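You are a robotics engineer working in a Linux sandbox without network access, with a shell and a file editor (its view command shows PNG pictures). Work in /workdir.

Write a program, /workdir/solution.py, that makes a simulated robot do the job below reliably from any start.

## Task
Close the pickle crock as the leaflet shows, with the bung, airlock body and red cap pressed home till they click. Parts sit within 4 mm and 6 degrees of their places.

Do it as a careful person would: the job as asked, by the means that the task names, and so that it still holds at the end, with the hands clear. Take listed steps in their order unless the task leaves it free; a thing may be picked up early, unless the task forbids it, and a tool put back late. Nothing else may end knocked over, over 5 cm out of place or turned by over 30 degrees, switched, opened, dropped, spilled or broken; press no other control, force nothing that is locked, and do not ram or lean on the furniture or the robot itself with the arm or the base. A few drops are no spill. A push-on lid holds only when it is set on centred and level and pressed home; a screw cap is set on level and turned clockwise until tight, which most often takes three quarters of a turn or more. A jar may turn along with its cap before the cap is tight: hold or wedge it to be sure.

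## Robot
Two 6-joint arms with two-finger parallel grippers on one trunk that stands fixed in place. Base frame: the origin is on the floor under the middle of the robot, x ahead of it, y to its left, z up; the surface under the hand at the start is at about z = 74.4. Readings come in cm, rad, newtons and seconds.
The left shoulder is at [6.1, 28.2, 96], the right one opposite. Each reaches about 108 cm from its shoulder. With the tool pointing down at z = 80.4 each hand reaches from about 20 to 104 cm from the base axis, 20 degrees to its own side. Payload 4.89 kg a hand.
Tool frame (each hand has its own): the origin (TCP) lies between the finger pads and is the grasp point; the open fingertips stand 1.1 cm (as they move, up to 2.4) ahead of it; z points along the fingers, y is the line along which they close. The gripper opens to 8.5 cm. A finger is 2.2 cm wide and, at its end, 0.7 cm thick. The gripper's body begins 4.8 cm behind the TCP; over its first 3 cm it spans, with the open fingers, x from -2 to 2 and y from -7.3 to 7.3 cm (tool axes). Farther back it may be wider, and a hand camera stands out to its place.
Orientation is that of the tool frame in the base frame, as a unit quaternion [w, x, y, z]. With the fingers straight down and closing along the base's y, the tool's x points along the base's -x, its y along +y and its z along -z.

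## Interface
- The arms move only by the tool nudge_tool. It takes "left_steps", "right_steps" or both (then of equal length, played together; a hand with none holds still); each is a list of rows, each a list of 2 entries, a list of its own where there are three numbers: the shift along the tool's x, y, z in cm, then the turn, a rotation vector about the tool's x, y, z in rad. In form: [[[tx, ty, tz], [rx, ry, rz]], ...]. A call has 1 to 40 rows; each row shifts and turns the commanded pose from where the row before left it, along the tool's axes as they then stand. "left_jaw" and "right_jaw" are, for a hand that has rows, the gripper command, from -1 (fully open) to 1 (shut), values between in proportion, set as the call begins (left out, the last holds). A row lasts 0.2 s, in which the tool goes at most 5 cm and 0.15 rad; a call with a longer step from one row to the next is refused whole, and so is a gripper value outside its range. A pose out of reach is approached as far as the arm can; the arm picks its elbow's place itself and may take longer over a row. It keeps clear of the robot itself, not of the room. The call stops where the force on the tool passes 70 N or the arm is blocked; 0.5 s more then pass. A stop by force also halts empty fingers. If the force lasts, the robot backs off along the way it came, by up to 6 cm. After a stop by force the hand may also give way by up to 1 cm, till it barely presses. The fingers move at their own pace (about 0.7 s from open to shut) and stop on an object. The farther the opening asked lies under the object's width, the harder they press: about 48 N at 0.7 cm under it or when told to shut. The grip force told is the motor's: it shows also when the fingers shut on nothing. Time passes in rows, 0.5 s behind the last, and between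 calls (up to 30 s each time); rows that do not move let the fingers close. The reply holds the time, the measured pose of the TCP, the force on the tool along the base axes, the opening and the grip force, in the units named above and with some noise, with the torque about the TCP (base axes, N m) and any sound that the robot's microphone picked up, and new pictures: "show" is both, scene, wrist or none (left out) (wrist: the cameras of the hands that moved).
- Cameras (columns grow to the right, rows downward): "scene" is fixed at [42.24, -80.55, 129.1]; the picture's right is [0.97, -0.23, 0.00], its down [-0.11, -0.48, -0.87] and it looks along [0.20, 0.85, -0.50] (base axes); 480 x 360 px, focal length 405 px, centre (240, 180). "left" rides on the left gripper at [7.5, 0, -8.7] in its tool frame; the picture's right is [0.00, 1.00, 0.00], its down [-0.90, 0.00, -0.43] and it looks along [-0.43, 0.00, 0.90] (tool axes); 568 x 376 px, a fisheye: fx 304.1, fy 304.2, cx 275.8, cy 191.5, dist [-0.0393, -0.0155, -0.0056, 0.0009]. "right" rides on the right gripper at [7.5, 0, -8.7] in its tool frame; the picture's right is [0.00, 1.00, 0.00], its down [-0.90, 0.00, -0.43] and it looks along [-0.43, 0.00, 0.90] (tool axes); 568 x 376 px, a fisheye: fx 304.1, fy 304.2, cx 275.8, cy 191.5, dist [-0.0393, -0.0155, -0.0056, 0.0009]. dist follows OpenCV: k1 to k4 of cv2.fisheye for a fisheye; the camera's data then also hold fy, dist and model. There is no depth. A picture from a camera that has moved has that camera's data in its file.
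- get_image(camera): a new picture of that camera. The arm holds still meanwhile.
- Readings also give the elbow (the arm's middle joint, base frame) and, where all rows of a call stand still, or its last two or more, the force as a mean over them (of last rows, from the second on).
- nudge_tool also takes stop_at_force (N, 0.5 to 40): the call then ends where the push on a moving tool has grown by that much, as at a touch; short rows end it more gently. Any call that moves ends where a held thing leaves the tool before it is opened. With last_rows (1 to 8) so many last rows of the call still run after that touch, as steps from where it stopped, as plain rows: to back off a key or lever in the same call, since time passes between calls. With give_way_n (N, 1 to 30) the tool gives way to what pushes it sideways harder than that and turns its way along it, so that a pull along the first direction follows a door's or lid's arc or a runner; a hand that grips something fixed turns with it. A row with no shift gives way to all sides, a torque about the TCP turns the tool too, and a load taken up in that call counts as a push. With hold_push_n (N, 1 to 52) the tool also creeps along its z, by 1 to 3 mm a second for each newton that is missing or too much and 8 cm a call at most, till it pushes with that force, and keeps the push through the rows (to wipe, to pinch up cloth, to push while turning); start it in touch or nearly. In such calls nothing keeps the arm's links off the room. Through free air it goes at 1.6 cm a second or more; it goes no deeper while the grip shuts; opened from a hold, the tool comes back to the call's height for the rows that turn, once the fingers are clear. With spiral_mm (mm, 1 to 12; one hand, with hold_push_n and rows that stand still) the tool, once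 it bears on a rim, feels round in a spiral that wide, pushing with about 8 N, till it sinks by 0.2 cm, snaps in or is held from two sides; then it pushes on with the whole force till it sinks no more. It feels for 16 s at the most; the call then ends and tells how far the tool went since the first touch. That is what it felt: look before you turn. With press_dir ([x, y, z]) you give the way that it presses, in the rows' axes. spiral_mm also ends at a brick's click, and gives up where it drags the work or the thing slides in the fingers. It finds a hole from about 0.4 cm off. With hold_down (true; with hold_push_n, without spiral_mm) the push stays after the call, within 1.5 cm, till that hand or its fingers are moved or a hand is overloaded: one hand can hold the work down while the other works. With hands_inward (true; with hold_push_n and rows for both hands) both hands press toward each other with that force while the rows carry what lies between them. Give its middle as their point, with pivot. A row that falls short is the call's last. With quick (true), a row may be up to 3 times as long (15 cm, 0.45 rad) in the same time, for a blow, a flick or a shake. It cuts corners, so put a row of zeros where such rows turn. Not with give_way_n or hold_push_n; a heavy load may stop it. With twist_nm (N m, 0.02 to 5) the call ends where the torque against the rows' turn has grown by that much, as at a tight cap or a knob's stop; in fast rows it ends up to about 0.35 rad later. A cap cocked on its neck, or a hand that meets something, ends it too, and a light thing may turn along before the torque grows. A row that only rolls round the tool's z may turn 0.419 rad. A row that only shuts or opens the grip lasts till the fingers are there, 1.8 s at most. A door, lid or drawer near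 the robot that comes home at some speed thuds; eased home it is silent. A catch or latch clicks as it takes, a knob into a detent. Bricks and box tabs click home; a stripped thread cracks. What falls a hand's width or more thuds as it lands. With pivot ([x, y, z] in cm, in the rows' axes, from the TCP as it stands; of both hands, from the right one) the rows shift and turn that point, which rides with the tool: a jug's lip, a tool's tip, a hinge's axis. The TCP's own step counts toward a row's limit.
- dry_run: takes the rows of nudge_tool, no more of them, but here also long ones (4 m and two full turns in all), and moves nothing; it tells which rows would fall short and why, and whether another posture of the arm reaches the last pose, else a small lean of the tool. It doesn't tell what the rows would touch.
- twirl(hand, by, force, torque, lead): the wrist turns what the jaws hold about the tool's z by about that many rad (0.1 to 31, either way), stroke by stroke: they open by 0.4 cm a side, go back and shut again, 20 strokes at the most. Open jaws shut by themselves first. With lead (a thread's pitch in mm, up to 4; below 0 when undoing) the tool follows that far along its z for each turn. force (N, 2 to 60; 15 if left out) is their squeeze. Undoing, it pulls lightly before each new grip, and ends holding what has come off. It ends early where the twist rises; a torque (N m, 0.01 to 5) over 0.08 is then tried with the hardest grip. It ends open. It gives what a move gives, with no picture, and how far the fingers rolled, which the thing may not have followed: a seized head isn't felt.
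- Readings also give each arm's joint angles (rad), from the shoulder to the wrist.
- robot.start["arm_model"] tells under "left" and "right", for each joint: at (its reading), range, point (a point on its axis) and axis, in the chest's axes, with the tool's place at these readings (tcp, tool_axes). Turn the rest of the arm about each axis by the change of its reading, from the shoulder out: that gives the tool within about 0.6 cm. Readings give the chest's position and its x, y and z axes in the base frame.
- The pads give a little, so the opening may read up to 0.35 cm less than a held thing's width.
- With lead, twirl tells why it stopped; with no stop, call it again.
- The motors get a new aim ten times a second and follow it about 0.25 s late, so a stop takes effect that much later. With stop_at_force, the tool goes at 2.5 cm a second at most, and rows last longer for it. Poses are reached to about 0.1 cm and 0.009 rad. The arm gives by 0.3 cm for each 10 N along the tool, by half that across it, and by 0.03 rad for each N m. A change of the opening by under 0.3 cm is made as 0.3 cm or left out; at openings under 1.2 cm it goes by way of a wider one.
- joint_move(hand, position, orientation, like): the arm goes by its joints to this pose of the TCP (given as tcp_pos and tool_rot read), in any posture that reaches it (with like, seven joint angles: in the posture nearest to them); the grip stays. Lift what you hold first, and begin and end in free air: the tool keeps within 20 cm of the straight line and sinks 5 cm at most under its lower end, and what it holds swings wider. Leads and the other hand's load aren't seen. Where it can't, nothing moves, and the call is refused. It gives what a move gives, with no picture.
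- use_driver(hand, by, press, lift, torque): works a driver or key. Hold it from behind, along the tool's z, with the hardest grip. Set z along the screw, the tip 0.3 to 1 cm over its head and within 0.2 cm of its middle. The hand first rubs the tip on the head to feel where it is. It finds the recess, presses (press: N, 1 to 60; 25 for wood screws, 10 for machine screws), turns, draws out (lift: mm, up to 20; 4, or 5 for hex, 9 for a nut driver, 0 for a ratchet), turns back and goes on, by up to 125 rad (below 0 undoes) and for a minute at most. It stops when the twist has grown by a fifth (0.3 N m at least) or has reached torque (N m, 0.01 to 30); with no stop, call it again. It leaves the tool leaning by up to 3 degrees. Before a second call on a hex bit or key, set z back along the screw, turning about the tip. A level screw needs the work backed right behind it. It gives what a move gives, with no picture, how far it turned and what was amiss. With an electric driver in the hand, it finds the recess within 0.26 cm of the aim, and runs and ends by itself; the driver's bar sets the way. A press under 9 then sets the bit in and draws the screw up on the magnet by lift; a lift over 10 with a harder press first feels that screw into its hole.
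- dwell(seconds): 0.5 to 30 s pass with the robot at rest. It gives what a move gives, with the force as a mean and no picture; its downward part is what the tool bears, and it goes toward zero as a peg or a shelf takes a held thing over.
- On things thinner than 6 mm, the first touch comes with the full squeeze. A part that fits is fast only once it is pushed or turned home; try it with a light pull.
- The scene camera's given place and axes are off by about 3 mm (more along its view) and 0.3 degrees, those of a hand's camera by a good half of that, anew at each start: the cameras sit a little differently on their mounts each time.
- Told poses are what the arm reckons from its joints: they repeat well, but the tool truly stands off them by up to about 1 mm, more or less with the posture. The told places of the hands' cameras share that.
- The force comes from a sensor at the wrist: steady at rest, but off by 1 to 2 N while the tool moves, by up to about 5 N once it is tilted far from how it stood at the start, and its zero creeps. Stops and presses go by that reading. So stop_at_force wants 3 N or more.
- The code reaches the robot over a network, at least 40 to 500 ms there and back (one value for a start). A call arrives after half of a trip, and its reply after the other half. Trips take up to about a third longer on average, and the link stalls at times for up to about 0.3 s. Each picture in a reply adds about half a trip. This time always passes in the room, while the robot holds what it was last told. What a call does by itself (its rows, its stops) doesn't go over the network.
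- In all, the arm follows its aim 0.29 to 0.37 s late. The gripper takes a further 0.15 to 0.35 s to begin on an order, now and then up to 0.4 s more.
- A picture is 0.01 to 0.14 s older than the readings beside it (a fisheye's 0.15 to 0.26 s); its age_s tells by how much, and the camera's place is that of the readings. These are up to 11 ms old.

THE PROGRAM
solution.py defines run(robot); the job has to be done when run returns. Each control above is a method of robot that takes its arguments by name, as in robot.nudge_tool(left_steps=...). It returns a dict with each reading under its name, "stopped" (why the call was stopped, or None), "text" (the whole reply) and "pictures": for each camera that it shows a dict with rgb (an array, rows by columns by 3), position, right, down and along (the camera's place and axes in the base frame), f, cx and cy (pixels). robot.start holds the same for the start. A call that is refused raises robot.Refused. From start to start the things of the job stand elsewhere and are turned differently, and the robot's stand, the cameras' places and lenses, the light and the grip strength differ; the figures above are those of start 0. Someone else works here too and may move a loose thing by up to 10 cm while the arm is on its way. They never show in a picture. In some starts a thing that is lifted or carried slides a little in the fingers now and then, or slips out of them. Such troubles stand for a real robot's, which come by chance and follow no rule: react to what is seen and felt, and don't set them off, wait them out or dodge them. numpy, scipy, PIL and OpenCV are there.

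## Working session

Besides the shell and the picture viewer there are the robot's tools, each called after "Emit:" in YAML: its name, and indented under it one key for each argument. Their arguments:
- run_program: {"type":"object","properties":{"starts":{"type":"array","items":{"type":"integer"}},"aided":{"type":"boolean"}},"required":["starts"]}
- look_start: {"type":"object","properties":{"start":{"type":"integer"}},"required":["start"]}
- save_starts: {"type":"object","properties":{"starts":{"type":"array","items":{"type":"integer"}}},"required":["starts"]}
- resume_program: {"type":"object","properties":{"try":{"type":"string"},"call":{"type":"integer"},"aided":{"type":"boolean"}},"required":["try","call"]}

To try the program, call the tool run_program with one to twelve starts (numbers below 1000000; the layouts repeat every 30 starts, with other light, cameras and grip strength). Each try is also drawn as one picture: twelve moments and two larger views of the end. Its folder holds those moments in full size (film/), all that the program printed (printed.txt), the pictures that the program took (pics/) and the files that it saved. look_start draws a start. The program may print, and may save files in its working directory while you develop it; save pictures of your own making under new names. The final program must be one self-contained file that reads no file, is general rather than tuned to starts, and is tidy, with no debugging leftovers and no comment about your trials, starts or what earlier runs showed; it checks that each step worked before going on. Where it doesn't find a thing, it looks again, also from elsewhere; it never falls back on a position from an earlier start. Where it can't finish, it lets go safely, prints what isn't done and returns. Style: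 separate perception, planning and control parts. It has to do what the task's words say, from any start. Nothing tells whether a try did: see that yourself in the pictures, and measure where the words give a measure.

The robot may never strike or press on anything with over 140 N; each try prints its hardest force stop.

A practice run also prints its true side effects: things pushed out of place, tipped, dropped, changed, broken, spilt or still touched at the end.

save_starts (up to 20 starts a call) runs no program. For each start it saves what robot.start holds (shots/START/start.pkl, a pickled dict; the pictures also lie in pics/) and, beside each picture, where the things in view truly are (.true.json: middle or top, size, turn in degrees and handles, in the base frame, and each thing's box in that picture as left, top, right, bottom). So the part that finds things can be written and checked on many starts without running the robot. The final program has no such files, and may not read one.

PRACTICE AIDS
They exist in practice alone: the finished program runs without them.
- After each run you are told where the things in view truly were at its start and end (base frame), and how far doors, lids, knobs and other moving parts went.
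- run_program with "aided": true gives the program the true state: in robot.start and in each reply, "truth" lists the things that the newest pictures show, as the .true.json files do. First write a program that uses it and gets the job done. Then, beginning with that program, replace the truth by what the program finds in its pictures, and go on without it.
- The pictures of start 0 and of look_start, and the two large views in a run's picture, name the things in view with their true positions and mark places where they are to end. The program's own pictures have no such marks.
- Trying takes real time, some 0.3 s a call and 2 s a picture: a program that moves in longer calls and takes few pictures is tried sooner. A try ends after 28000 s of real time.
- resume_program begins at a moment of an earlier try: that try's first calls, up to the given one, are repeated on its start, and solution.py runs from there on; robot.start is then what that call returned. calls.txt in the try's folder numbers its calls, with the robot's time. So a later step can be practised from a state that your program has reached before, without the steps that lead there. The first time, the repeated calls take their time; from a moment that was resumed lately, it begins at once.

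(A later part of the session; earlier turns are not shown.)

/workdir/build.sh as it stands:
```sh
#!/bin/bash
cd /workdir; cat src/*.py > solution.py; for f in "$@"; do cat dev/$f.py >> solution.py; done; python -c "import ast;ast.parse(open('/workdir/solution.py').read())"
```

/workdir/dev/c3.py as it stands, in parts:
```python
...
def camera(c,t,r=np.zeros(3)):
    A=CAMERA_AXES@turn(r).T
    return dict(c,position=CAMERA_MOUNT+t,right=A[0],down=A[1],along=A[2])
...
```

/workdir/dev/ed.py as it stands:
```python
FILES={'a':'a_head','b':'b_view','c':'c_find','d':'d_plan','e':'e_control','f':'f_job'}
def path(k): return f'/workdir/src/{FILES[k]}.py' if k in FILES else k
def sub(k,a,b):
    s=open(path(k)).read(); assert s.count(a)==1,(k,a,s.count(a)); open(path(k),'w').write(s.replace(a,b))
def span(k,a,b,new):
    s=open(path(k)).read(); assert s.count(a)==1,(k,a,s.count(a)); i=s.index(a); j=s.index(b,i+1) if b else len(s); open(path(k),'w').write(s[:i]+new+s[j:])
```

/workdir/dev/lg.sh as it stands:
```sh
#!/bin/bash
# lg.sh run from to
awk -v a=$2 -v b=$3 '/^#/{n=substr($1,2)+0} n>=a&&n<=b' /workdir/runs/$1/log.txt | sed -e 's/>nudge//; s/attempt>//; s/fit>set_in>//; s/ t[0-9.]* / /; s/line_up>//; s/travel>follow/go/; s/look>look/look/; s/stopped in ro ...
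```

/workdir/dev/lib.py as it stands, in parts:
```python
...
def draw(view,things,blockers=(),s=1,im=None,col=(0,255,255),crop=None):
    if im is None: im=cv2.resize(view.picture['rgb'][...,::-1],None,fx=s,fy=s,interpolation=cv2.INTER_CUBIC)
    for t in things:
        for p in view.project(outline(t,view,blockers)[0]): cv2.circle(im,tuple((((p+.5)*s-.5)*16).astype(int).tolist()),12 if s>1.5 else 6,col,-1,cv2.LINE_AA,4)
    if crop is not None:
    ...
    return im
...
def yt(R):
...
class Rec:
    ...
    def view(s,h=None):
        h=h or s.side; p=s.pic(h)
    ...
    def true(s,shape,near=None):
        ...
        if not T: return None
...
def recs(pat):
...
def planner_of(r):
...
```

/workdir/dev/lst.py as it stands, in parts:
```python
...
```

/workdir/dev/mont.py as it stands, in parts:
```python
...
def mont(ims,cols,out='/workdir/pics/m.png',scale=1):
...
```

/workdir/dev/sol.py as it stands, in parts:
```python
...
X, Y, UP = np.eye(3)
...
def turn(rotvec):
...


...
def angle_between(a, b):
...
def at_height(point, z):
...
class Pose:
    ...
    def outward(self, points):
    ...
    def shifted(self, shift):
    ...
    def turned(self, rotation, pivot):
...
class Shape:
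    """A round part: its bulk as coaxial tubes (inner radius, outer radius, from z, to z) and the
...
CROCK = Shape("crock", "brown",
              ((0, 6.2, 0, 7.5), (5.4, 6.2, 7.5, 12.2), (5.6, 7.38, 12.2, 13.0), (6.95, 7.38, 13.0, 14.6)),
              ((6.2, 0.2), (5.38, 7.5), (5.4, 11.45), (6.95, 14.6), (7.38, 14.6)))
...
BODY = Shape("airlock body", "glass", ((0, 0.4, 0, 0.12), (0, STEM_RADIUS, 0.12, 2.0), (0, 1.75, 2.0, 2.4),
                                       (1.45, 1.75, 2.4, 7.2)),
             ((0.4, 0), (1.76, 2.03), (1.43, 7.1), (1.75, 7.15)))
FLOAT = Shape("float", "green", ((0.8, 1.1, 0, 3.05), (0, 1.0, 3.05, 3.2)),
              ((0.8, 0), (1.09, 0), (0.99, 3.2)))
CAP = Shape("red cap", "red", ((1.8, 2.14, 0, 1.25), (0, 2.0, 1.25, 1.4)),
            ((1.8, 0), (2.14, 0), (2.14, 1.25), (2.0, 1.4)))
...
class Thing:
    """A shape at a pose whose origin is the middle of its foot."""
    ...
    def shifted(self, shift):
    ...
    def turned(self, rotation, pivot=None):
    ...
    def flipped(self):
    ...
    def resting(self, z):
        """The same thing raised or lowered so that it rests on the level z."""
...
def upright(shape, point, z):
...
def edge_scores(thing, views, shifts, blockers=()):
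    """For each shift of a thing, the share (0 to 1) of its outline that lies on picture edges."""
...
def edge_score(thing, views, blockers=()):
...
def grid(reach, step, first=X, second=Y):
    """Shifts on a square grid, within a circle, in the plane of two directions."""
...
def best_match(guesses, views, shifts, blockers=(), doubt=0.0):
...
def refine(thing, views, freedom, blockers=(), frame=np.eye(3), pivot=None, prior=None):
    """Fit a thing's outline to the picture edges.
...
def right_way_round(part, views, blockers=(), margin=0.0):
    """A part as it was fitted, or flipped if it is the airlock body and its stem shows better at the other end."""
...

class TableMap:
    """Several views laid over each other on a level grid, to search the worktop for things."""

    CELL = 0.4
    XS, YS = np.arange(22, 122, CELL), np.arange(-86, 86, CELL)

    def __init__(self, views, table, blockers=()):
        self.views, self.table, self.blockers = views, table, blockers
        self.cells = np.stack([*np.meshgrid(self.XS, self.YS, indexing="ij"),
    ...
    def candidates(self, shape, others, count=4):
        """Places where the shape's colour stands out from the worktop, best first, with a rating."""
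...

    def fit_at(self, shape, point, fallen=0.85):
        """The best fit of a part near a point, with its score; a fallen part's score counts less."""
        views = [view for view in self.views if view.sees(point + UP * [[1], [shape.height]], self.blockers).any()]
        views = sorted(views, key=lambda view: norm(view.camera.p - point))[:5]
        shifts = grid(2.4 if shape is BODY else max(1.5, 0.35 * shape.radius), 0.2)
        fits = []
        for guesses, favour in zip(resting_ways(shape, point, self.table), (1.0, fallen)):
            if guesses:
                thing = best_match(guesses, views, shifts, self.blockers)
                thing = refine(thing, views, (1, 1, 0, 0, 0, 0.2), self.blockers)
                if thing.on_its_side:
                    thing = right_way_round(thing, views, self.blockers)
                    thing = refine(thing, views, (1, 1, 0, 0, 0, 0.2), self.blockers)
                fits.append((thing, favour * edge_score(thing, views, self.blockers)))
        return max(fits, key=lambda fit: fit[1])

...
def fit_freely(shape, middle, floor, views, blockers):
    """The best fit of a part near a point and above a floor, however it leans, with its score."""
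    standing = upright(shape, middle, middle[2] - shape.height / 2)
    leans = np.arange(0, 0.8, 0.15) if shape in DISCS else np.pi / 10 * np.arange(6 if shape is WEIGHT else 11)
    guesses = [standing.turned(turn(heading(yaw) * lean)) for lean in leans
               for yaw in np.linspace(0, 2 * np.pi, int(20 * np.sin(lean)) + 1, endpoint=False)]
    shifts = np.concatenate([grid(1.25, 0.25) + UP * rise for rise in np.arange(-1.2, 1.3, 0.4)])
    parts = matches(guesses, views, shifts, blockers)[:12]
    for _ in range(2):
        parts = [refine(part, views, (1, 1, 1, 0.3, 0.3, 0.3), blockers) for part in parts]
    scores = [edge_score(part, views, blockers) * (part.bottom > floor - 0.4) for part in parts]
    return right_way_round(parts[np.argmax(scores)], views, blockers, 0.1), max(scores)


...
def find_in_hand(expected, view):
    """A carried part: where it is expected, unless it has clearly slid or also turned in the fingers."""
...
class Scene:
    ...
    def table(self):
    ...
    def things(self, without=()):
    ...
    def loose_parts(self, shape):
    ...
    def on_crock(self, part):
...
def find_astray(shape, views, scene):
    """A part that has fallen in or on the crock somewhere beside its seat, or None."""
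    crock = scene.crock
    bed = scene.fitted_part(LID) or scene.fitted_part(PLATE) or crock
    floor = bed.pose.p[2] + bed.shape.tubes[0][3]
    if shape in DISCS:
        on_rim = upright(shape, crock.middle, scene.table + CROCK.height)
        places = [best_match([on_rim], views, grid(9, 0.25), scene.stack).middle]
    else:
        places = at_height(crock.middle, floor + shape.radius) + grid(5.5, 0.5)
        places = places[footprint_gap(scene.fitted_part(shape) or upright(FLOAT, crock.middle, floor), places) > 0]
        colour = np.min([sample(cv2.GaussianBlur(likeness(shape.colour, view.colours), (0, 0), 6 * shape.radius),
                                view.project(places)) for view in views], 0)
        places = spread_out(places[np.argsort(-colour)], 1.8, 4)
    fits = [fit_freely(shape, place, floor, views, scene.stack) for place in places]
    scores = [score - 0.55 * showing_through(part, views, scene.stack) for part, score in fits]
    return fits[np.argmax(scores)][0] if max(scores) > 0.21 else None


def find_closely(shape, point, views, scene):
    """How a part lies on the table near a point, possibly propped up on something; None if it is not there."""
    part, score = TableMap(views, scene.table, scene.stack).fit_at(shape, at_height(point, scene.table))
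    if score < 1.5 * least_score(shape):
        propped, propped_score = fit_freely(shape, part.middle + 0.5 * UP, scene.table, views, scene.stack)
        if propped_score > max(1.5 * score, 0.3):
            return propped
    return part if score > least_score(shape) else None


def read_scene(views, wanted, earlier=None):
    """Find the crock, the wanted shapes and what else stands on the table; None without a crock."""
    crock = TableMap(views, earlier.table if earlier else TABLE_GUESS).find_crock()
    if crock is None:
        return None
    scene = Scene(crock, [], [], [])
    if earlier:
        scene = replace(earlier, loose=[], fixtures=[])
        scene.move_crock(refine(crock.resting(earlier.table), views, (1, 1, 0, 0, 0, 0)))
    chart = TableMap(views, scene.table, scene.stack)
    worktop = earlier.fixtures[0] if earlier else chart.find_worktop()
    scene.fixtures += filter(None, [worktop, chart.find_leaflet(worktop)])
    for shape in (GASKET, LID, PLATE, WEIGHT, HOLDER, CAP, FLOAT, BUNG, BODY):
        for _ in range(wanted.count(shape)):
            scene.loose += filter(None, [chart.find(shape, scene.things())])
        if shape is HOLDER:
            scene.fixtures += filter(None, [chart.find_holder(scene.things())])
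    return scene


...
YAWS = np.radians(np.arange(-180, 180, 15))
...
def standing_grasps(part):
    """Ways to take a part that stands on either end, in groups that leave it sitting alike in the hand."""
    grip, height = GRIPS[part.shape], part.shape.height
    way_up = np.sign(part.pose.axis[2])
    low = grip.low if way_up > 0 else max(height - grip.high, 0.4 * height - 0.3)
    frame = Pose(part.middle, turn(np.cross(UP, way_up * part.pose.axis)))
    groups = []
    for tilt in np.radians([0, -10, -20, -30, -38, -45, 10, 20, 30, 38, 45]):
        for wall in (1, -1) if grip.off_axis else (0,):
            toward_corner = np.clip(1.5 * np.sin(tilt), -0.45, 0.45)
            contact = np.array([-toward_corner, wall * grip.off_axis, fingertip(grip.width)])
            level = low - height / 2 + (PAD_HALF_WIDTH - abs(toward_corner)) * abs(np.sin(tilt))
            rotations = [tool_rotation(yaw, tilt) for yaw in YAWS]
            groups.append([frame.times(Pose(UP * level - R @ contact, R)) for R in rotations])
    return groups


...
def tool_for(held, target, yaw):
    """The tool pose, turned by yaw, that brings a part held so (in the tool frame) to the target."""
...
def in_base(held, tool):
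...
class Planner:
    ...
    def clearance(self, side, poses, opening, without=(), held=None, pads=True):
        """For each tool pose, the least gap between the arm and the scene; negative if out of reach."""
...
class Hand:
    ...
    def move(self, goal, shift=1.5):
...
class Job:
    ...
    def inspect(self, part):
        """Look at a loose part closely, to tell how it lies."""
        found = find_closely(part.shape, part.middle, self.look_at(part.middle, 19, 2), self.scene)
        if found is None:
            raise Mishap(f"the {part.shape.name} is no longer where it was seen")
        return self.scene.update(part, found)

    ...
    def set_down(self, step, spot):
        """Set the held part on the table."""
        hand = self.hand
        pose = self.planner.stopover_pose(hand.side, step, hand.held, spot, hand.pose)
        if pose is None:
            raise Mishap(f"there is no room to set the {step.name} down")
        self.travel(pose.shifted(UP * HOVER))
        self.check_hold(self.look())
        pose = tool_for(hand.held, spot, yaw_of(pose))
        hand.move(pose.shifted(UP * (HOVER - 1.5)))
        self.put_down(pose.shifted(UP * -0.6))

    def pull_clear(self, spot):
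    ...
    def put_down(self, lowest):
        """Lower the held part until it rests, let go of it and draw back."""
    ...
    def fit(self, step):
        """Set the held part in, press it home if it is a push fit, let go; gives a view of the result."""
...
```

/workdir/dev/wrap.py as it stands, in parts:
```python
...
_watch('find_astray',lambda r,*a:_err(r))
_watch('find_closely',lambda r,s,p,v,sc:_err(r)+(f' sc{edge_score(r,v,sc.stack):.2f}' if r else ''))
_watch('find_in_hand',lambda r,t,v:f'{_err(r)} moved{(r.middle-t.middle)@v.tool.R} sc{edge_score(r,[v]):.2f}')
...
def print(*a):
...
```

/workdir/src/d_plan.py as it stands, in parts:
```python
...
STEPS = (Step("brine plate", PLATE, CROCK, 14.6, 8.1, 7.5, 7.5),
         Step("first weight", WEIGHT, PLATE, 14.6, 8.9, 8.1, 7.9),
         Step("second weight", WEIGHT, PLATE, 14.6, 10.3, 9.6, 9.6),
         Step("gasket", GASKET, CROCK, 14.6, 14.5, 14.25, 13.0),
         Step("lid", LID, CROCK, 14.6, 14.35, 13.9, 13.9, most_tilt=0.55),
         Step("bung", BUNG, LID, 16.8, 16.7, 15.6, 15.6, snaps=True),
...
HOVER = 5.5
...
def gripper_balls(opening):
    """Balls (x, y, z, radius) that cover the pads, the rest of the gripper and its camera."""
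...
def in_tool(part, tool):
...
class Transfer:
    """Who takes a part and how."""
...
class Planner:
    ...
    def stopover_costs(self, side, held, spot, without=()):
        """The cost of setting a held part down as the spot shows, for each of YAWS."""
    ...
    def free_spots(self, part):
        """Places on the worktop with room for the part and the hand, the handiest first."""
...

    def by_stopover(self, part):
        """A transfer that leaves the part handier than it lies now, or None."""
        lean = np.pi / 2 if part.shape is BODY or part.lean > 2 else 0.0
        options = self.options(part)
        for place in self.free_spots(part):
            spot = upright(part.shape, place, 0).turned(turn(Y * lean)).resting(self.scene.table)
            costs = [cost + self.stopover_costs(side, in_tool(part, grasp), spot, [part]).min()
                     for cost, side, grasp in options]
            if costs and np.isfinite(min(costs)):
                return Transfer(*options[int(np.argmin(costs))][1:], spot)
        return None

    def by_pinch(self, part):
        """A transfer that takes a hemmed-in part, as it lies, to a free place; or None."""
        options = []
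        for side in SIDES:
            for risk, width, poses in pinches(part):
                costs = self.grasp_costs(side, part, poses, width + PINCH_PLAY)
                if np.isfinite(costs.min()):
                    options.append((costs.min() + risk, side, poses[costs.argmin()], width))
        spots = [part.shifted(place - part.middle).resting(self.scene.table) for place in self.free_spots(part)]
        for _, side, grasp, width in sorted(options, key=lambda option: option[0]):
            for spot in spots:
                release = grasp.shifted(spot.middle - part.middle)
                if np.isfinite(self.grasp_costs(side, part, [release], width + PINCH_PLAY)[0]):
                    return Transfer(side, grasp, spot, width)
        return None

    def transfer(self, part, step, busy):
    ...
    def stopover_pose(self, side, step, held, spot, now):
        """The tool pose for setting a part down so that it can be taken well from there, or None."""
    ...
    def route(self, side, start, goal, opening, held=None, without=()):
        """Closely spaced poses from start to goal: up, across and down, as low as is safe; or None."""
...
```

Emit:
run_program:
  starts: [3,7,14,17,18,20]
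  aided: true

```text
start 3: the program ran to its end; ended at 1305 s after 485 calls; force stops 0; side effects: none; picture: runs/017_start3/film.png
truly, at the start (base frame, cm): pickle crock middle [67.9, 0.3, 82.2], turned 163.0 degrees; brine plate middle [64.5, 21.0, 77.4], turned -135.0 degrees; crock weight middle [64.3, 35.4, 75.7], turned -16.0 degrees; crock weight middle [87.8, 39.3, 75.7], turned -133.0 degrees; crock gasket middle [84.6, 21.9, 75.3], turned 110.0 degrees; crock lid middle [90.6, -15.7, 76.3], turned -169.0 degrees; airlock float middle [54.0, -25.7, 76.5], turned -63.0 degrees; rubber bung middle [90.1, -27.1, 76.1], turned 69.0 degrees; airlock body middle [87.0, 3.9, 76.6], turned -160.0 degrees; airlock cap middle [51.3, -9.8, 75.6], turned 6.0 degrees
truly, at the end (base frame, cm): pickle crock middle [67.9, 0.3, 82.2], turned 163.0 degrees; crock lid middle [68.0, 0.3, 90.2], turned -154.0 degrees; airlock float middle [68.0, 0.3, 95.8], turned 40.0 degrees; rubber bung middle [68.0, 0.3, 91.7], turned 102.0 degrees; airlock body middle [68.0, 0.3, 94.6], turned 179.0 degrees; airlock cap middle [68.0, 0.3, 98.0], turned 111.0 degrees
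[#92] INJECT flip bung
[#116] INJECT drop body
[#118] the airlock body slipped out of the fingers.
[#167] INJECT drop float
[#169] the float slipped out of the fingers.
[#222] INJECT flip cap
[#224] the red cap slipped out of the fingers.
[#255] the red cap is no longer where it was seen.
[#361] the red cap does not sit right.
[#396] the red cap does not sit right.
[#403] the red cap is no longer where it was seen.
[#451] the red cap does not sit right.
[#485] The crock is closed.

start 7: the program ran to its end; ended at 1250 s after 510 calls; force stops 0; side effects: none; picture: runs/017_start7/film.png
truly, at the start (base frame, cm): pickle crock middle [78.1, 20.7, 80.8], turned -77.0 degrees; brine plate middle [67.1, 39.6, 76.0], turned -74.0 degrees; crock weight middle [52.0, 27.1, 74.4], turned 78.0 degrees; crock weight middle [61.4, 52.8, 74.4], turned -139.0 degrees; crock gasket middle [82.7, 42.7, 74.0], turned 16.0 degrees; crock lid middle [88.0, 3.6, 75.0], turned -158.0 degrees; airlock float middle [58.2, 3.7, 75.1], turned -74.0 degrees; rubber bung middle [72.6, 31.3, 74.8], turned -167.0 degrees; airlock body middle [62.9, -13.4, 75.3], turned 157.0 degrees; airlock cap middle [65.9, 12.5, 74.2], turned 151.0 degrees
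truly, at the end (base frame, cm): pickle crock middle [78.1, 20.7, 80.8], turned -77.0 degrees; crock lid middle [78.1, 20.7, 88.9], turned -138.0 degrees; airlock float middle [78.2, 20.7, 94.5], turned 16.0 degrees; rubber bung middle [78.1, 20.7, 90.4], turned -164.0 degrees; airlock body middle [78.1, 20.7, 93.3], turned 76.0 degrees; airlock cap middle [60.3, -4.2, 74.2], turned -11.0 degrees
[#132] INJECT drop body
[#134] the airlock body slipped out of the fingers.
[#193] the float slipped out of the fingers.
[#209] INJECT drop float
[#211] the float slipped out of the fingers.
[#239] the red cap is no longer where it was seen.
[#255] INJECT drop cap
[#257] the red cap slipped out of the fingers.
[#288] the red cap is no longer where it was seen.
[#332] the red cap is no longer where it was seen.
[#393] the red cap is no longer where it was seen.
[#454] the red cap does not sit right.
[#502] the red cap does not go in.
[#510] Not done: red cap.

start 14: the program ran to its end; ended at 687 s after 255 calls; force stops 0; side effects: none; picture: runs/017_start14/film.png
truly, at the start (base frame, cm): pickle crock middle [53.1, 4.3, 80.4], turned -65.0 degrees; brine plate middle [61.4, 25.5, 75.6], turned -25.0 degrees; crock weight middle [57.3, 39.5, 74.0], turned -102.0 degrees; crock weight middle [68.2, 40.4, 74.0], turned -48.0 degrees; crock gasket middle [82.0, 17.1, 73.6], turned -70.0 degrees; crock lid middle [88.6, -18.3, 74.6], turned -170.0 degrees; airlock float middle [65.3, -15.1, 74.7], turned -87.0 degrees; rubber bung middle [91.7, 1.1, 74.4], turned -101.0 degrees; airlock body middle [78.7, 4.8, 74.9], turned 101.0 degrees; airlock cap middle [70.4, -7.9, 73.8], turned -32.0 degrees; airlock holder middle [77.2, -24.3, 74.3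], turned -81.0 degrees
truly, at the end (base frame, cm): pickle crock middle [53.1, 4.3, 80.4], turned -64.0 degrees; crock lid middle [53.1, 4.3, 88.5], turned -140.0 degrees; airlock float middle [53.1, 4.4, 94.0], turned -68.0 degrees; rubber bung middle [53.1, 4.3, 90.0], turned -163.0 degrees; airlock body middle [53.1, 4.3, 92.8], turned 45.0 degrees; airlock cap middle [53.1, 4.3, 96.3], turned -16.0 degrees
[#27] the fingers met something on their way to the weight.
[#109] INJECT flip bung
[#150] INJECT drop body
[#152] the airlock body slipped out of the fingers.
[#204] INJECT drop float
[#206] the float slipped out of the fingers.
[#242] INJECT flip cap
[#255] The crock is closed.

start 17: the program ran to its end; ended at 1267 s after 494 calls; force stops 0; side effects: none; picture: runs/017_start17/film.png
truly, at the start (base frame, cm): pickle crock middle [63.4, -0.7, 81.7], turned 170.0 degrees; brine plate middle [54.2, 21.6, 76.9], turned 55.0 degrees; crock weight middle [83.7, 18.3, 75.2], turned 14.0 degrees; crock weight middle [82.5, 30.0, 75.2], turned 54.0 degrees; crock gasket middle [79.7, -1.6, 74.8], turned 84.0 degrees; crock lid middle [70.1, -23.8, 75.8], turned -95.0 degrees; airlock float middle [62.6, -11.9, 76.0], turned 98.0 degrees; rubber bung middle [45.7, -24.4, 75.6], turned -16.0 degrees; airlock body middle [84.6, -16.5, 76.1], turned -24.0 degrees; airlock cap middle [80.5, -34.3, 75.1], turned -164.0 degrees; airlock holder middle [64.4, -41.2, 75.6], turned -98.0 degrees
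truly, at the end (base frame, cm): pickle crock middle [63.4, -0.7, 81.7], turned 170.0 degrees; crock lid middle [63.5, -0.7, 89.7], turned -65.0 degrees; airlock float middle [63.6, -0.6, 95.3], turned 37.0 degrees; rubber bung middle [63.5, -0.7, 91.2], turned 75.0 degrees; airlock body middle [63.5, -0.7, 94.1], turned -134.0 degrees; airlock cap middle [58.6, -23.4, 75.1], turned 165.0 degrees
[#60] the fingers did not get hold of the gasket.
[#109] INJECT flip bung
[#111] the bung slipped out of the fingers.
[#190] INJECT drop body
[#192] the airlock body slipped out of the fingers.
[#226] INJECT drop float
[#228] the float slipped out of the fingers.
[#279] INJECT flip cap
[#281] the red cap slipped out of the fingers.
[#313] the red cap is no longer where it was seen.
[#493] the red cap is no longer where it was seen.
[#494] Not done: red cap.

start 18: the program ran to its end; ended at 530 s after 238 calls; force stops 0; side effects: none; picture: runs/017_start18/film.png
truly, at the start (base frame, cm): pickle crock middle [74.2, 13.8, 81.9], turned 97.0 degrees; brine plate middle [52.4, 15.6, 77.1], turned -75.0 degrees; crock weight middle [62.8, 55.9, 75.5], turned 113.0 degrees; crock weight middle [57.3, 36.4, 75.5], turned 1.0 degrees; crock gasket middle [71.5, 40.1, 75.1], turned -6.0 degrees; crock lid middle [83.5, -1.2, 76.1], turned -81.0 degrees; airlock float middle [65.3, -17.3, 76.2], turned 11.0 degrees; rubber bung middle [61.9, 18.1, 75.9], turned 21.0 degrees; airlock body middle [88.0, -15.3, 76.4], turned -10.0 degrees; airlock cap middle [52.6, -1.7, 75.3], turned 31.0 degrees; airlock holder middle [75.6, -15.6, 75.8], turned -81.0 degrees
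truly, at the end (base frame, cm): pickle crock middle [74.2, 13.8, 81.9], turned 97.0 degrees; crock lid middle [74.1, 13.8, 90.0], turned -81.0 degrees; rubber bung middle [74.1, 13.8, 91.5], turned 5.0 degrees; airlock body middle [74.1, 13.8, 94.3], turned -134.0 degrees; airlock cap middle [74.1, 13.8, 97.7], turned 46.0 degrees
[#91] INJECT flip bung
[#133] INJECT drop body
[#135] the airlock body slipped out of the fingers.
[#171] INJECT drop float
[#173] the float slipped out of the fingers.
[#226] INJECT flip cap
[#238] The crock is closed.

start 20: the program ran to its end; ended at 730 s after 188 calls; force stops 0; side effects: pk bung is still touched; picture: runs/017_start20/film.png
truly, at the start (base frame, cm): pickle crock middle [67.0, 4.4, 80.7], turned 104.0 degrees; brine plate middle [50.7, 24.6, 75.9], turned -22.0 degrees; crock weight middle [63.6, 29.5, 74.3], turned -85.0 degrees; crock weight middle [52.4, 38.2, 74.3], turned -174.0 degrees; crock gasket middle [79.4, 34.2, 73.9], turned 5.0 degrees; crock lid middle [72.2, -16.8, 74.9], turned -81.0 degrees; airlock float middle [57.5, -14.6, 75.0], turned 9.0 degrees; rubber bung middle [45.2, 1.1, 74.7], turned 47.0 degrees; airlock body middle [49.9, -34.3, 75.2], turned -43.0 degrees; airlock cap middle [43.7, -19.1, 74.1], turned -154.0 degrees; airlock holder middle [61.3, -30.8, 74.6], turned -95.0 degrees
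truly, at the end (base frame, cm): pickle crock middle [67.0, 4.4, 80.7], turned 104.0 degrees; crock lid middle [67.0, 4.4, 88.8], turned -63.0 degrees; airlock float middle [57.5, -14.6, 75.0], turned 9.0 degrees; rubber bung middle [8.1, -10.6, 15.4], turned 21.0 degrees; airlock body middle [49.9, -34.3, 75.2], turned -43.0 degrees; airlock cap middle [43.7, -19.1, 74.1], turned -154.0 degrees; airlock holder middle [61.3, -30.8, 74.6], turned -95.0 degrees
[#59] the gasket slipped out of the fingers.
[#107] INJECT flip bung
[#108] the bung slipped out of the fingers.
[#128] the bung is not to be seen.
[#148] the bung is not to be seen.
[#168] the bung is not to be seen.
[#188] the bung is not to be seen.
GAVE UP
```

```bash
cd /workdir/dev && f(){ ./lg.sh $1 $2 $3 200 | grep -E "closely|take|let_go|astray|!!!|near (red|None)" | sed -e 's/ F \[[^]]*\]//; s/red cap//; s/set_down>put_down>//' | cut -c1-110; echo; }; f 017_start17 279 400; f 017_start7 255 345
```

```text
!!! INJECT flip cap
!!! Looking again: the  slipped out of the fingers.
 astray None
 closely @[ 79.38 -36.1 75.03] lean180 ERR[-0.02 -0.1 -0.07] tt180 sc0.45
 near @[ 79.34 -35.96 75.03] lean180 ERR[-0.06 0.04 -0.07] tt180 moved[-0.05 0.14 0. ] sc0.42
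#301 r pick>take n2 [78.33, -35.28, 76.96] w 4.28 48.1 
#308 r let_go n2 [57.72, -23.71, 77.85] w 5.95 0.0 
 closely None
!!! Looking again: the  is no longer where it was seen.
 closely @[ 52.51 -23.62 75.03] lean180 ERR[ 0.01 -0.12 -0.07] tt180 sc0.45
 near @[ 52.46 -23.55 75.03] lean180 ERR[-0.04 -0.05 -0.07] tt180 moved[-0.06 0.06 0. ] sc0.45
#328 r pick>take n2 [51.25, -23.52, 76.9] w 4.2 47.5 
#335 r let_go n2 [55.17, -23.22, 77.82] w 5.95 0.0 
 closely @[ 51.09 -23.31 74.83] lean176 ERR[-0.01 -0.11 -0.27] tt180 sc0.50
 near @[ 51.06 -23.33 74.83] lean176 ERR[-0.04 -0.13 -0.27] tt180 moved[-0.03 -0.02 0. ] sc0.49
#345 r pick>take n2 [52.11, -22.85, 76.85] w 4.24 47.9 
#352 r let_go n2 [49.09, -23.69, 77.7] w 5.92 0.1 
 closely @[ 53.65 -22.62 74.91] lean178 ERR[ 0.05 -0.02 -0.19] tt180 sc0.42
 near @[ 53.62 -22.62 74.91] lean178 ERR[ 0.02 -0.02 -0.19] tt180 moved[-0.04 -0. 0. ] sc0.47
#362 r pick>take n2 [54.77, -22.37, 76.86] w 4.2 47.6 
#369 r let_go n2 [51.48, -23.69, 77.73] w 5.88 0.2 
 closely @[ 55.86 -22.19 74.83] lean178 ERR[ 0.06 -0.09 -0.27] tt180 sc0.47
 near @[ 55.78 -22.2 74.83] lean178 ERR[-0.02 -0.1 -0.27] tt180 moved[-0.08 -0. 0. ] sc0.52
#379 r pick>take n2 [56.92, -21.61, 76.78] w 4.28 48.3 
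#386 r let_go n2 [53.96, -23.75, 77.74] w 5.95 0.1 
 closely @[ 58.25 -23.07 74.84] lean177 ERR[ 0.05 -0.07 -0.26] tt180 sc0.44
 near @[ 58.15 -23.05 74.84] lean177 ERR[-0.05 -0.05 -0.26] tt180 moved[-0.1 0.02 0. ] sc0.51
#396 r pick>take n2 [59.27, -22.73, 76.81] w 4.28 47.6 

!!! INJECT drop cap
!!! Looking again: the  slipped out of the fingers.
 astray None
 closely @[68.12 16.15 74.14] lean180 ERR[ 0.02 0.05 -0.06] tt180 sc0.48
 near @[68.13 16.1 74.14] lean180 ERR[ 0.03 0. -0.06] tt180 moved[ 0.01 -0.05 0. ] sc0.48
#276 l pick>take n2 [66.93, 16.18, 76.01] w 4.24 39.5 
#283 l let_go n2 [59.48, 9.46, 76.84] w 5.93 0.0 
 closely None
!!! Looking again: the  is no longer where it was seen.
 closely @[55.7 12.2 74.14] lean180 ERR[ 0.1 -0. -0.06] tt180 sc0.49
 near @[55.67 12.21 74.14] lean180 ERR[ 0.07 0.01 -0.06] tt180 moved[-0.03 0.02 0. ] sc0.50
#303 l pick>take n2 [56.57, 11.35, 75.97] w 4.29 40.1 
#310 l let_go n2 [54.05, 14.14, 76.95] w 5.88 0.1 
 closely @[57.36 12.27 74.15] lean179 ERR[ 0.06 -0.03 -0.05] tt180 sc0.50
 near @[57.41 12.28 74.15] lean179 ERR[ 0.11 -0.02 -0.05] tt180 moved[0.05 0.01 0. ] sc0.48
#320 l pick>take n2 [56.36, 12.91, 76.11] w 4.29 40.4 
#327 l let_go n2 [57.07, 11.92, 76.89] w 5.95 0.0 
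 closely None
!!! Looking again: the  is no longer where it was seen.
 closely @[53.32 15.09 74.14] lean180 ERR[ 0.02 -0.01 -0.06] tt180 sc0.48
 near @[53.27 15.09 74.14] lean180 ERR[-0.03 -0.01 -0.06] tt180 moved[-0.05 0. 0. ] sc0.53
```

```bash
cd /workdir/dev && cat > b9.py <<'E'
from lib import *
sh=globals()[sys.argv[1]]; ims=[]
for pat in sys.argv[2:]:
  A=recs(pat); out={}
  for a,b in zip(A,A[1:]):
    if 'inspect' in a.who and 'inspect' in b.who and a.d==b.d and sh.name in a.step:
        t=a.true(sh); V=[a.view(),b.view()]
        if t is None or t['tilt'] not in (0,180): continue
        s=[]
        for g in (upright(sh,t['centre'],a.table),upright(sh,t['centre'],0).flipped().resting(a.table)):
            g=refine(best_match([g],V,grid(1.5,.2),a.stack),V,(1,1,0,0,0,0),a.stack); s.append(edge_score(g,V,a.stack))
        out.setdefault((a.d[-11:],t['tilt']),[]).append(f'{s[0]:.2f}/{s[1]:.2f}')
        if len(out[a.d[-11:],t['tilt']])==1 and t['tilt']: ims+=[draw(V[0],[g],s=3,crop=300),draw(V[1],[g],[upright(CROCK,g.middle,a.table)],s=3,crop=300)]
  for k,v in out.items(): print(k,*v)
mont(ims,4)
E
python b9.py CAP '017*' '013_start5'
```

```text
('017_start17', 180) 0.35/0.45 0.42/0.47 0.35/0.45 0.39/0.44 0.31/0.39 0.37/0.41 0.32/0.40 0.36/0.36 0.36/0.41 0.35/0.39 0.35/0.39 0.32/0.38 0.33/0.41
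('/017_start3', 180) 0.32/0.46 0.37/0.50 0.38/0.51 0.35/0.47 0.32/0.44 0.35/0.49 0.41/0.55
('/017_start3', 0) 0.46/0.30
('/017_start7', 0) 0.45/0.34
('/017_start7', 180) 0.37/0.48 0.36/0.54 0.33/0.49 0.31/0.49 0.38/0.53 0.32/0.48 0.36/0.52 0.36/0.54 0.35/0.55 0.34/0.52 0.37/0.51
('/013_start5', 0) 0.47/0.31
```

View /workdir/pics/m.png

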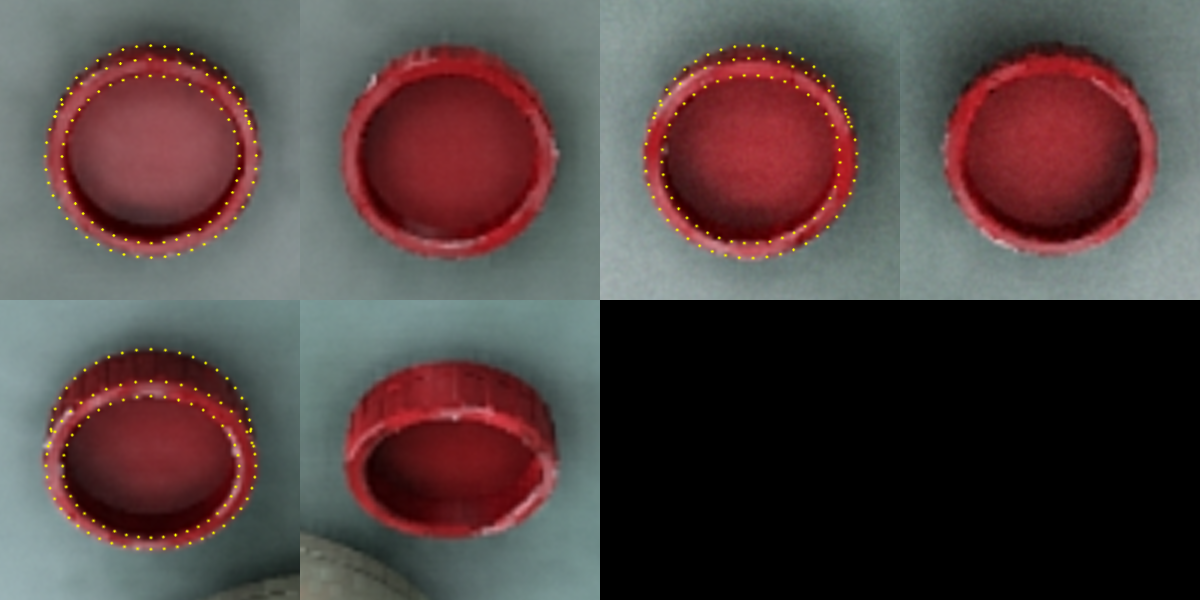

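```bash
cd /workdir/dev && f(){ ./lg.sh $1 $2 $3 200 | grep -E "closely|take|let_go|astray|on_crock|in_hand|!!!|near (red|None)" | sed -e 's/ F \[[^]]*\]//; s/red cap//; s/set_down>put_down>//' | cut -c1-110; echo; }; f 017_start3 318 400
```

```text
 near @[ 60.92 -19.71 75.83] lean14 ERR[ 0.02 -0.21 0.23] tt180 moved[0.23 0.11 0. ] sc0.32
#321 r pick>take n2 [61.25, -20.02, 77.61] w 4.3 48.4 
 in_hand @[ 67.98 0.02 100.94] lean0 ERR[-0.02 -0.18 0.34] tt166 moved[ 0.08 -0.08 -0.07] sc0.32
 in_hand @[ 68.3 0.38 100.23] lean0 ERR[ 0.2 -0.02 -0.37] tt171 moved[-0.29 0.03 0.7 ] sc0.30
 in_hand @[ 67.98 0.19 100.83] lean0 ERR[ 0.18 -0.01 -0.47] tt173 moved[-0. -0. -0.] sc0.29
#358 r fit>let_go n2 [67.45, 0.27, 100.59] w 5.21 0.2 
 on_crock @[67.73 0.44 97.97] lean1 ERR[ 0.33 0.14 -0.93] tt179 off[-0.41 0.29 -0.02] sc0.35 col0.97
!!! Looking again: the  does not sit right.
 on_crock @[67.38 0.11 98.22] lean7 ERR[-0.02 -0.19 -0.68] tt179 off[-0.73 0. 0.23] sc0.32 col0.99
 astray None
 near @[67.62 0.23 98.22] lean7 ERR[ 0.22 -0.07 -0.68] tt179 moved[0.24 0.11 0. ] sc0.26
#370 r pick>take n2 [67.61, -0.01, 100.0] w 4.3 48.9 
 in_hand @[ 68.05 0.1 101.17] lean0 ERR[ 0.25 0. -0.43] tt171 moved[-0.02 0.02 -0.28] sc0.35
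#384 r fit>let_go n2 [67.72, 0.22, 98.26] w 5.25 0.1 
 on_crock @[67.83 0.2 97.98] lean0 ERR[ 0.33 0.1 -0.92] tt180 off[-0.21 -0.15 -0.01] sc0.30 col0.97
!!! Looking again: the  does not sit right.
 on_crock @[67.09 -0.09 98.16] lean4 ERR[ 0.09 0.01 -0.74] tt180 off[-0.93 -0.46 0.17] sc0.33 col0.98
 astray @[68.54 -0.21 93.07] lean130 ERR[ 1.54 -0.11 -5.83] tt180
```

```bash
cd /workdir/dev && cat > b10.py <<'E'
from lib import *
np.set_printoptions(precision=2)
def mouth(p,v):
    m=Thing(Shape('m',rims=((p.shape.tubes[0][0],0),)),p.pose)
    return edge_scores(m,[v],grid(.1,.025,v.camera.R[:,0],v.camera.R[:,1])).max()
A=recs('01[0-7]*')
for sh in (CAP,FLOAT):
  out={}
  for a in A:
    if sh.name in a.step and ('inspect' in a.who or 'pick' in a.who or a.held):
        t=a.true(sh)
        if t is None or 20<t['tilt']<160: continue
        v=a.view()
        if a.held:
            g=find_in_hand(in_base(a.held,v.tool),v); g=g.flipped() if g.lean<1.5 else g; k='hand'
        else:
            g=upright(sh,t['centre'],t['centre'][2]-sh.height/2); g=refine(best_match([g],[v],grid(.6,.1),a.stack),[v],(1,1,0,0,0,0),a.stack).flipped(); k='pick' if 'pick' in a.who else 'insp'
        out.setdefault((k,t['tilt']>90),[]).append(mouth(g,v))
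  for k in sorted(out): print(sh.name,k,len(out[k]),np.percentile(out[k],[0,5,25,50,75,95,100]))
E
python b10.py
```

```text
red cap ('hand', False) 40 [0.09 0.12 0.13 0.15 0.16 0.17 0.2 ]
red cap ('hand', True) 11 [0.15 0.16 0.18 0.22 0.23 0.28 0.29]
red cap ('insp', False) 6 [0.04 0.04 0.05 0.06 0.07 0.08 0.08]
red cap ('insp', True) 62 [0.28 0.31 0.36 0.4  0.44 0.48 0.48]
red cap ('pick', False) 44 [0.07 0.08 0.09 0.09 0.1  0.11 0.13]
red cap ('pick', True) 27 [0.21 0.25 0.34 0.39 0.44 0.46 0.49]
float ('hand', False) 46 [0.08 0.11 0.16 0.18 0.19 0.2  0.24]
float ('insp', False) 10 [0.06 0.07 0.08 0.1  0.12 0.14 0.15]
float ('insp', True) 2 [0.44 0.45 0.47 0.49 0.51 0.52 0.53]
float ('pick', False) 48 [0.03 0.09 0.13 0.14 0.15 0.16 0.18]
float ('pick', True) 1 [0.49 0.49 0.49 0.49 0.49 0.49 0.49]
```

```bash
cd /workdir/dev && cat > /tmp/p.py <<'E'
from ed import *
sub('c','''class TableMap:''','''def right_way_up(part, views):
    """A part as it was fitted in close views; a cap or float is upside down just if the rim of its mouth shows."""
    if part.shape not in (CAP, FLOAT) or np.sin(part.lean) > 0.6:
        return part
    standing, upside_down = sorted((part, part.flipped().resting(part.bottom)), key=lambda way: way.lean)
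    mouth = Thing(Shape("mouth", rims=part.shape.rims[:1]), upside_down.pose)
    shows = np.mean([edge_scores(mouth, [view], grid(0.1, 0.025)).max() for view in views]) > 0.21
    return upside_down if shows else standing


class TableMap:''')
sub('c','''    return right_way_round(parts[np.argmax(scores)], views, blockers, 0.1), max(scores)
''','''    return right_way_up(right_way_round(parts[np.argmax(scores)], views, blockers, 0.1), views), max(scores)
''')
sub('c','''    fits = [fit_freely(shape, place, floor''','''    places += [part.middle for part in scene.loose_parts(shape) if scene.on_crock(part)]
    fits = [fit_freely(shape, place, floor''')
span('c','def find_closely','def read_scene','''def find_closely(expected, views, scene):
    """How a loose part lies on the table, possibly propped up on something; None if the views don't show it."""
    shape, chart = expected.shape, TableMap(views, scene.table, scene.stack)
    places = [at_height(expected.middle, scene.table)]
    places += [place for place, _ in chart.candidates(shape, scene.things([expected]), 2)]
    part, score = max((chart.fit_at(shape, place) for place in places), key=lambda fit: fit[1])
    if score < 0.3:
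        propped, propped_score = fit_freely(shape, part.middle + 0.5 * UP, scene.table, views, scene.stack)
        if propped_score > max(1.6 * score, 0.3):
            return propped
    return right_way_up(part, views) if score > 0.17 else None


''')
sub('c','def fit_at(self, shape, point, fallen=0.85)','def fit_at(self, shape, point, fallen=0.95)')
sub('f','find_closely(part.shape, part.middle, self','find_closely(part, self')
sub('wrap.py',"lambda r,s,p,v,sc:","lambda r,p,v,sc:")
span('d','    def by_stopover','    def by_pinch','''    def by_stopover(self, part):
        """A transfer that leaves the part handier than it lies now, or None.

        An upturned part is laid on its side. The cap would fall back from there, so it is tipped further
        and let go just over the table.
        """
        lean, rise = np.pi / 2 if part.shape is BODY or part.lean > 2 else 0.0, 0.0
        if part.shape is CAP and lean:
            lean, rise = 1.0, 1.6
        options = self.options(part)
        for place in self.free_spots(part):
            spot = upright(part.shape, place, 0).turned(turn(Y * lean)).resting(self.scene.table + rise)
            costs = [cost + self.stopover_costs(side, in_tool(part, grasp), spot, [part]).min()
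                     for cost, side, grasp in options]
            if costs and np.isfinite(min(costs)):
                return Transfer(*options[int(np.argmin(costs))][1:], spot)
        return None

''')
sub('f','''        hand.move(pose.shifted(UP * (HOVER - 1.5)))
        self.put_down(pose.shifted(UP * -0.6))
''','''        hand.move(pose.shifted(UP * (HOVER - 1.5)))
        self.put_down(pose if spot.bottom > self.scene.table + 1 else pose.shifted(UP * -0.6))
''')
E
PYTHONPATH=. python /tmp/p.py
cat > b11.py <<'E'
from lib import *
for d,n in (('017_start17',297),('017_start7',272),('017_start3',240)):
    A=recs(d); r=[r for r in A if r.n>=n and 'pick' in r.who][0]; P=planner_of(r); p=P.scene.loose_parts(CAP)[0]; t0=time.time()
    t=P.transfer(p,STEPS[-1],'left'); print(d,np.degrees(p.lean),t and (t.side,yt(t.grasp.R),t.stopover.middle,t.pinch),time.time()-t0)
    if t and not t.pinch:
        h=in_tool(p,t.grasp); P.scene.loose.remove(p); q=P.stopover_pose(t.side,STEPS[-1],h,t.stopover,t.grasp); B=gripper_balls(5.9)
        print('  ',yt(q.R),q.p[2]-r.table,(q.outward(B[:,:3])[:,2]-B[:,3]).min()-r.table,bool(P.route(t.side,t.grasp.shifted(UP*5.5),q.shifted(UP*5.5),4.3,h)))
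E
python b11.py; grep -n "over_table" ../src/d_plan.py
```

```text
017_start17 180.0 ('right', 'y-15 t0', array([ 55.817, -23.251,  75.029]), np.float64(4.270836191461219)) 1.2347209453582764
017_start7 180.0 ('right', 'y30 t-32', array([58.189, 10.752, 74.138]), np.float64(4.270836191461228)) 1.6667323112487793
017_start3 180.0 ('right', 'y15 t0', array([ 55.424, -19.852,  75.54 ]), np.float64(4.270836191461225)) 2.0740482807159424
298:        over_table = np.where(radii > 1, points[..., 2] - self.scene.table + 1, np.inf)
299:        gaps[reached] = (np.min([over_table] + [distance_to(thing, points) for thing in things], 0) - radii).min(1)
```

```bash
cd /workdir/dev && cat > b12.py <<'E'
from lib import *
A=recs('017_start17'); r=[r for r in A if r.n>=297 and 'pick' in r.who][0]; P=planner_of(r); p=P.scene.loose_parts(CAP)[0]
O=P.options(p); B=gripper_balls(5.9)
for c,s,g in O:
    if s=='right' and angle_between(g.axis,-UP)>.75:
        h=in_tool(p,g); print(yt(g.R),g.p[2]-r.table,(g.outward(B[:,:3])[:,2]-B[:,3])[12:].min()-r.table)
        for lean,rise in ((1.0,1.6),(1.1,1.6),(1.0,2.5)):
            spot=upright(CAP,P.free_spots(p)[0],0).turned(turn(Y*lean)).resting(r.table+rise)
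            Q=[tool_for(h,spot,y) for y in YAWS]; q=Q[0]
            print('  ',lean,rise,yt(q.R),(q.outward(B[:,:3])[:,2]-B[:,3]).min()-r.table,P.clearance(s,Q,5.9,[p]).round(1))
E
python b12.py
```

```text
y-45 t45 2.5928095004343135 3.3204246107722355
   1.0 1.6 y-180 t-78 -4.308911487136768 [-9.  -9.  -9.  -9.  -9.  -5.1 -3.4 -9.  -9.  -9.  -6.7 -7.4 -9.  -9.  -9.  -5.9 -9.  -9.  -3.3 -3.3 -3.3 -9.  -9.  -9. ]
   1.1 1.6 y-180 t-72 -2.8706444049600606 [-9.  -9.  -9.  -9.  -5.1 -5.1 -3.9 -1.9 -9.  -9.  -3.2 -4.3 -9.  -9.  -9.  -2.  -9.  -9.  -1.9 -1.9 -1.9 -1.9 -9.  -9. ]
   1.0 2.5 y-180 t-78 -3.4089114871367627 [-9.  -9.  -9.  -9.  -9.  -4.9 -3.4 -9.  -9.  -9.  -5.8 -6.5 -9.  -9.  -9.  -5.  -9.  -9.  -2.4 -2.4 -2.4 -9.  -9.  -9. ]
y-30 t-45 2.5928095004343135 1.5656017065701064
   1.0 1.6 y-180 t78 -0.7321911597709772 [-9.  -9.  -9.  -5.9 -9.  -9.   0.3 -0.2 -0.2  0.3  0.3  0.3  0.3  0.3  0.3 -1.6 -5.1 -5.1 -3.4 -9.  -9.  -9.  -6.7 -7.4]
   1.1 1.6 y-180 t72 0.6356816696152094 [-9.  -9.  -9.  -2.  -9.  -9.   1.6  0.2 -0.3  1.6  1.6  1.6  1.6  1.6  1.6 -1.6 -5.1 -5.1 -3.9  1.4 -9.  -9.  -3.2 -4.3]
   1.0 2.5 y-180 t78 0.16780884022902853 [-9.  -9.  -9.  -5.  -9.  -9.   1.2  0.2 -0.2  1.1  1.2  1.2  1.2  1.2  1.2 -1.3 -5.1 -4.9 -3.4 -9.  -9.  -9.  -5.8 -6.5]
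```

```bash
cd /workdir/dev && cat > /tmp/p.py <<'E'
from ed import *
sub('d','[0, -10, -20, -30, -38, -45, 10, 20, 30, 38, 45]','[0, -10, -20, -30, -38, -45, -50, 10, 20, 30, 38, 45]')
E
PYTHONPATH=. python /tmp/p.py; python b11.py;  ./lg.sh 017_start14 21 28 170; ./lg.sh 017_start17 54 60 170; ./lg.sh 017_start17 61 72 170 | grep -E "closely"; ./lg.sh 017_start14 28 38 170 | grep closely
```

```text
017_start17 180.0 ('right', 'y-15 t-50', array([ 55.817, -23.251,  78.108]), 0.0) 0.38515186309814453
   y-15 t73 3.971807892111883 0.3987486251448189 True
017_start7 180.0 ('left', 'y-15 t-50', array([58.189, 10.752, 77.217]), 0.0) 0.5839262008666992
   y-75 t73 3.971807892111883 0.3987486251448189 True
017_start3 180.0 ('right', 'y15 t-50', array([ 55.424, -19.852,  78.619]), 0.0) 0.6713693141937256
   y15 t73 3.971807892111883 0.3987486251448189 True
#21 l fit>look n2 [55.38, 2.99, 98.14] F [0.2, 0.5, -0.4] w 8.52 0.1 
 near crock@[53.08 4.27 80.39] lean0 ERR[-0.02 -0.03 -0.01] tt0 moved[-0.01 0.01 0.02] sc0.50
 on_crock brine plate@[53.2 4.22 83.09] lean1 ERR[ 0. -0.08 -0.01] tt0 off[ 0.13 -0.05 -0.01] sc0.35 col0.26
 near brine plate@[53.21 4.22 83.09] lean0 ERR[ 0.01 -0.08 -0.01] tt0 moved[ 0.13 -0.05 0. ] sc0.35
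#22 l pick>_t>go n15 [57.12, 39.45, 81.11] F [0.1, -0.1, 0.3] w 7.4 0.1 
#23 l pick>look n2 [57.11, 39.44, 81.11] F [0.0, 0.2, 0.3] w 7.4 0.0 
 near weight@[57.28 39.47 73.94] lean0 ERR[-0.02 -0.03 -0.06] tt0 moved[0.03 0.05 0. ] sc0.51
#24 l pick>move n2 [57.24, 39.45, 79.65] F [0.3, 0.5, 0.0] w 7.4 0.0 
#25 l pick>lower n12 [57.23, 39.47, 76.3] F [0.5, -0.3, 0.5] w 7.4 0.3 TOUCH12 
#26 l pick>lower n3 [57.23, 39.48, 76.3] F [0.9, 0.5, 0.2] w 7.4 0.0 TOUCH3 
#27 l pick>rise n6 [57.23, 39.45, 81.77] F [0.1, 0.0, -1.1] w 7.4 0.1 
!!! Looking again: the fingers met something on their way to the weight.
#28 l again>park>_t>go n14 [34.98, 38.94, 109.99] F [0.5, 0.2, -0.2] w 7.4 0.1 
#54 l pick>_t>go n9 [81.17, 4.24, 82.59] F [0.6, 0.3, 0.5] w 2.76 0.0 
#55 l pick>look n2 [81.18, 4.24, 82.61] F [1.0, 0.3, 0.5] w 2.76 0.1 
 near gasket@[79.78 -1.67 74.8 ] lean0 ERR[ 0.08 -0.07 0. ] tt0 moved[ 0.19 -0.05 0. ] sc0.57
#56 l pick>move n2 [81.37, 4.28, 81.02] F [0.2, 0.8, 0.3] w 2.76 0.2 
#57 l pick>lower n12 [81.34, 4.19, 77.12] F [0.4, 0.3, 1.8] w 2.76 0.1 
#58 l pick>take n2 [81.35, 4.2, 77.11] F [0.1, 0.7, 1.2] w 0.33 0.1 
#59 l pick>take n1 [81.35, 4.21, 77.12] F [0.6, 0.4, 1.4] w 2.79 0.1 
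#60 l pick>rise n6 [81.34, 4.2, 82.66] F [0.6, 0.1, 0.6] w 2.79 0.0 
!!! Looking again: the fingers did not get hold of the gasket.
 closely gasket@[84.13 5.89 74.8 ] lean0 ERR[ 0.03 -0.01 0. ] tt0 sc0.65
 closely weight@[56.01 45.39 73.94] lean0 ERR[ 0.01 -0.01 -0.06] tt0 sc0.49
```

```bash
cd /workdir/dev && cat > f1.py <<'E'
SALT=2
FAULTS={'plate':['drop','none'],'weight':['askew','none'],'gasket':['drop','none'],'bung':['drop','none'],'cap':['drop'],'float':['askew','none'],'body':['askew','none']}
E
cd .. && ./build.sh wrap inject f1
```

```text
(no output)
```

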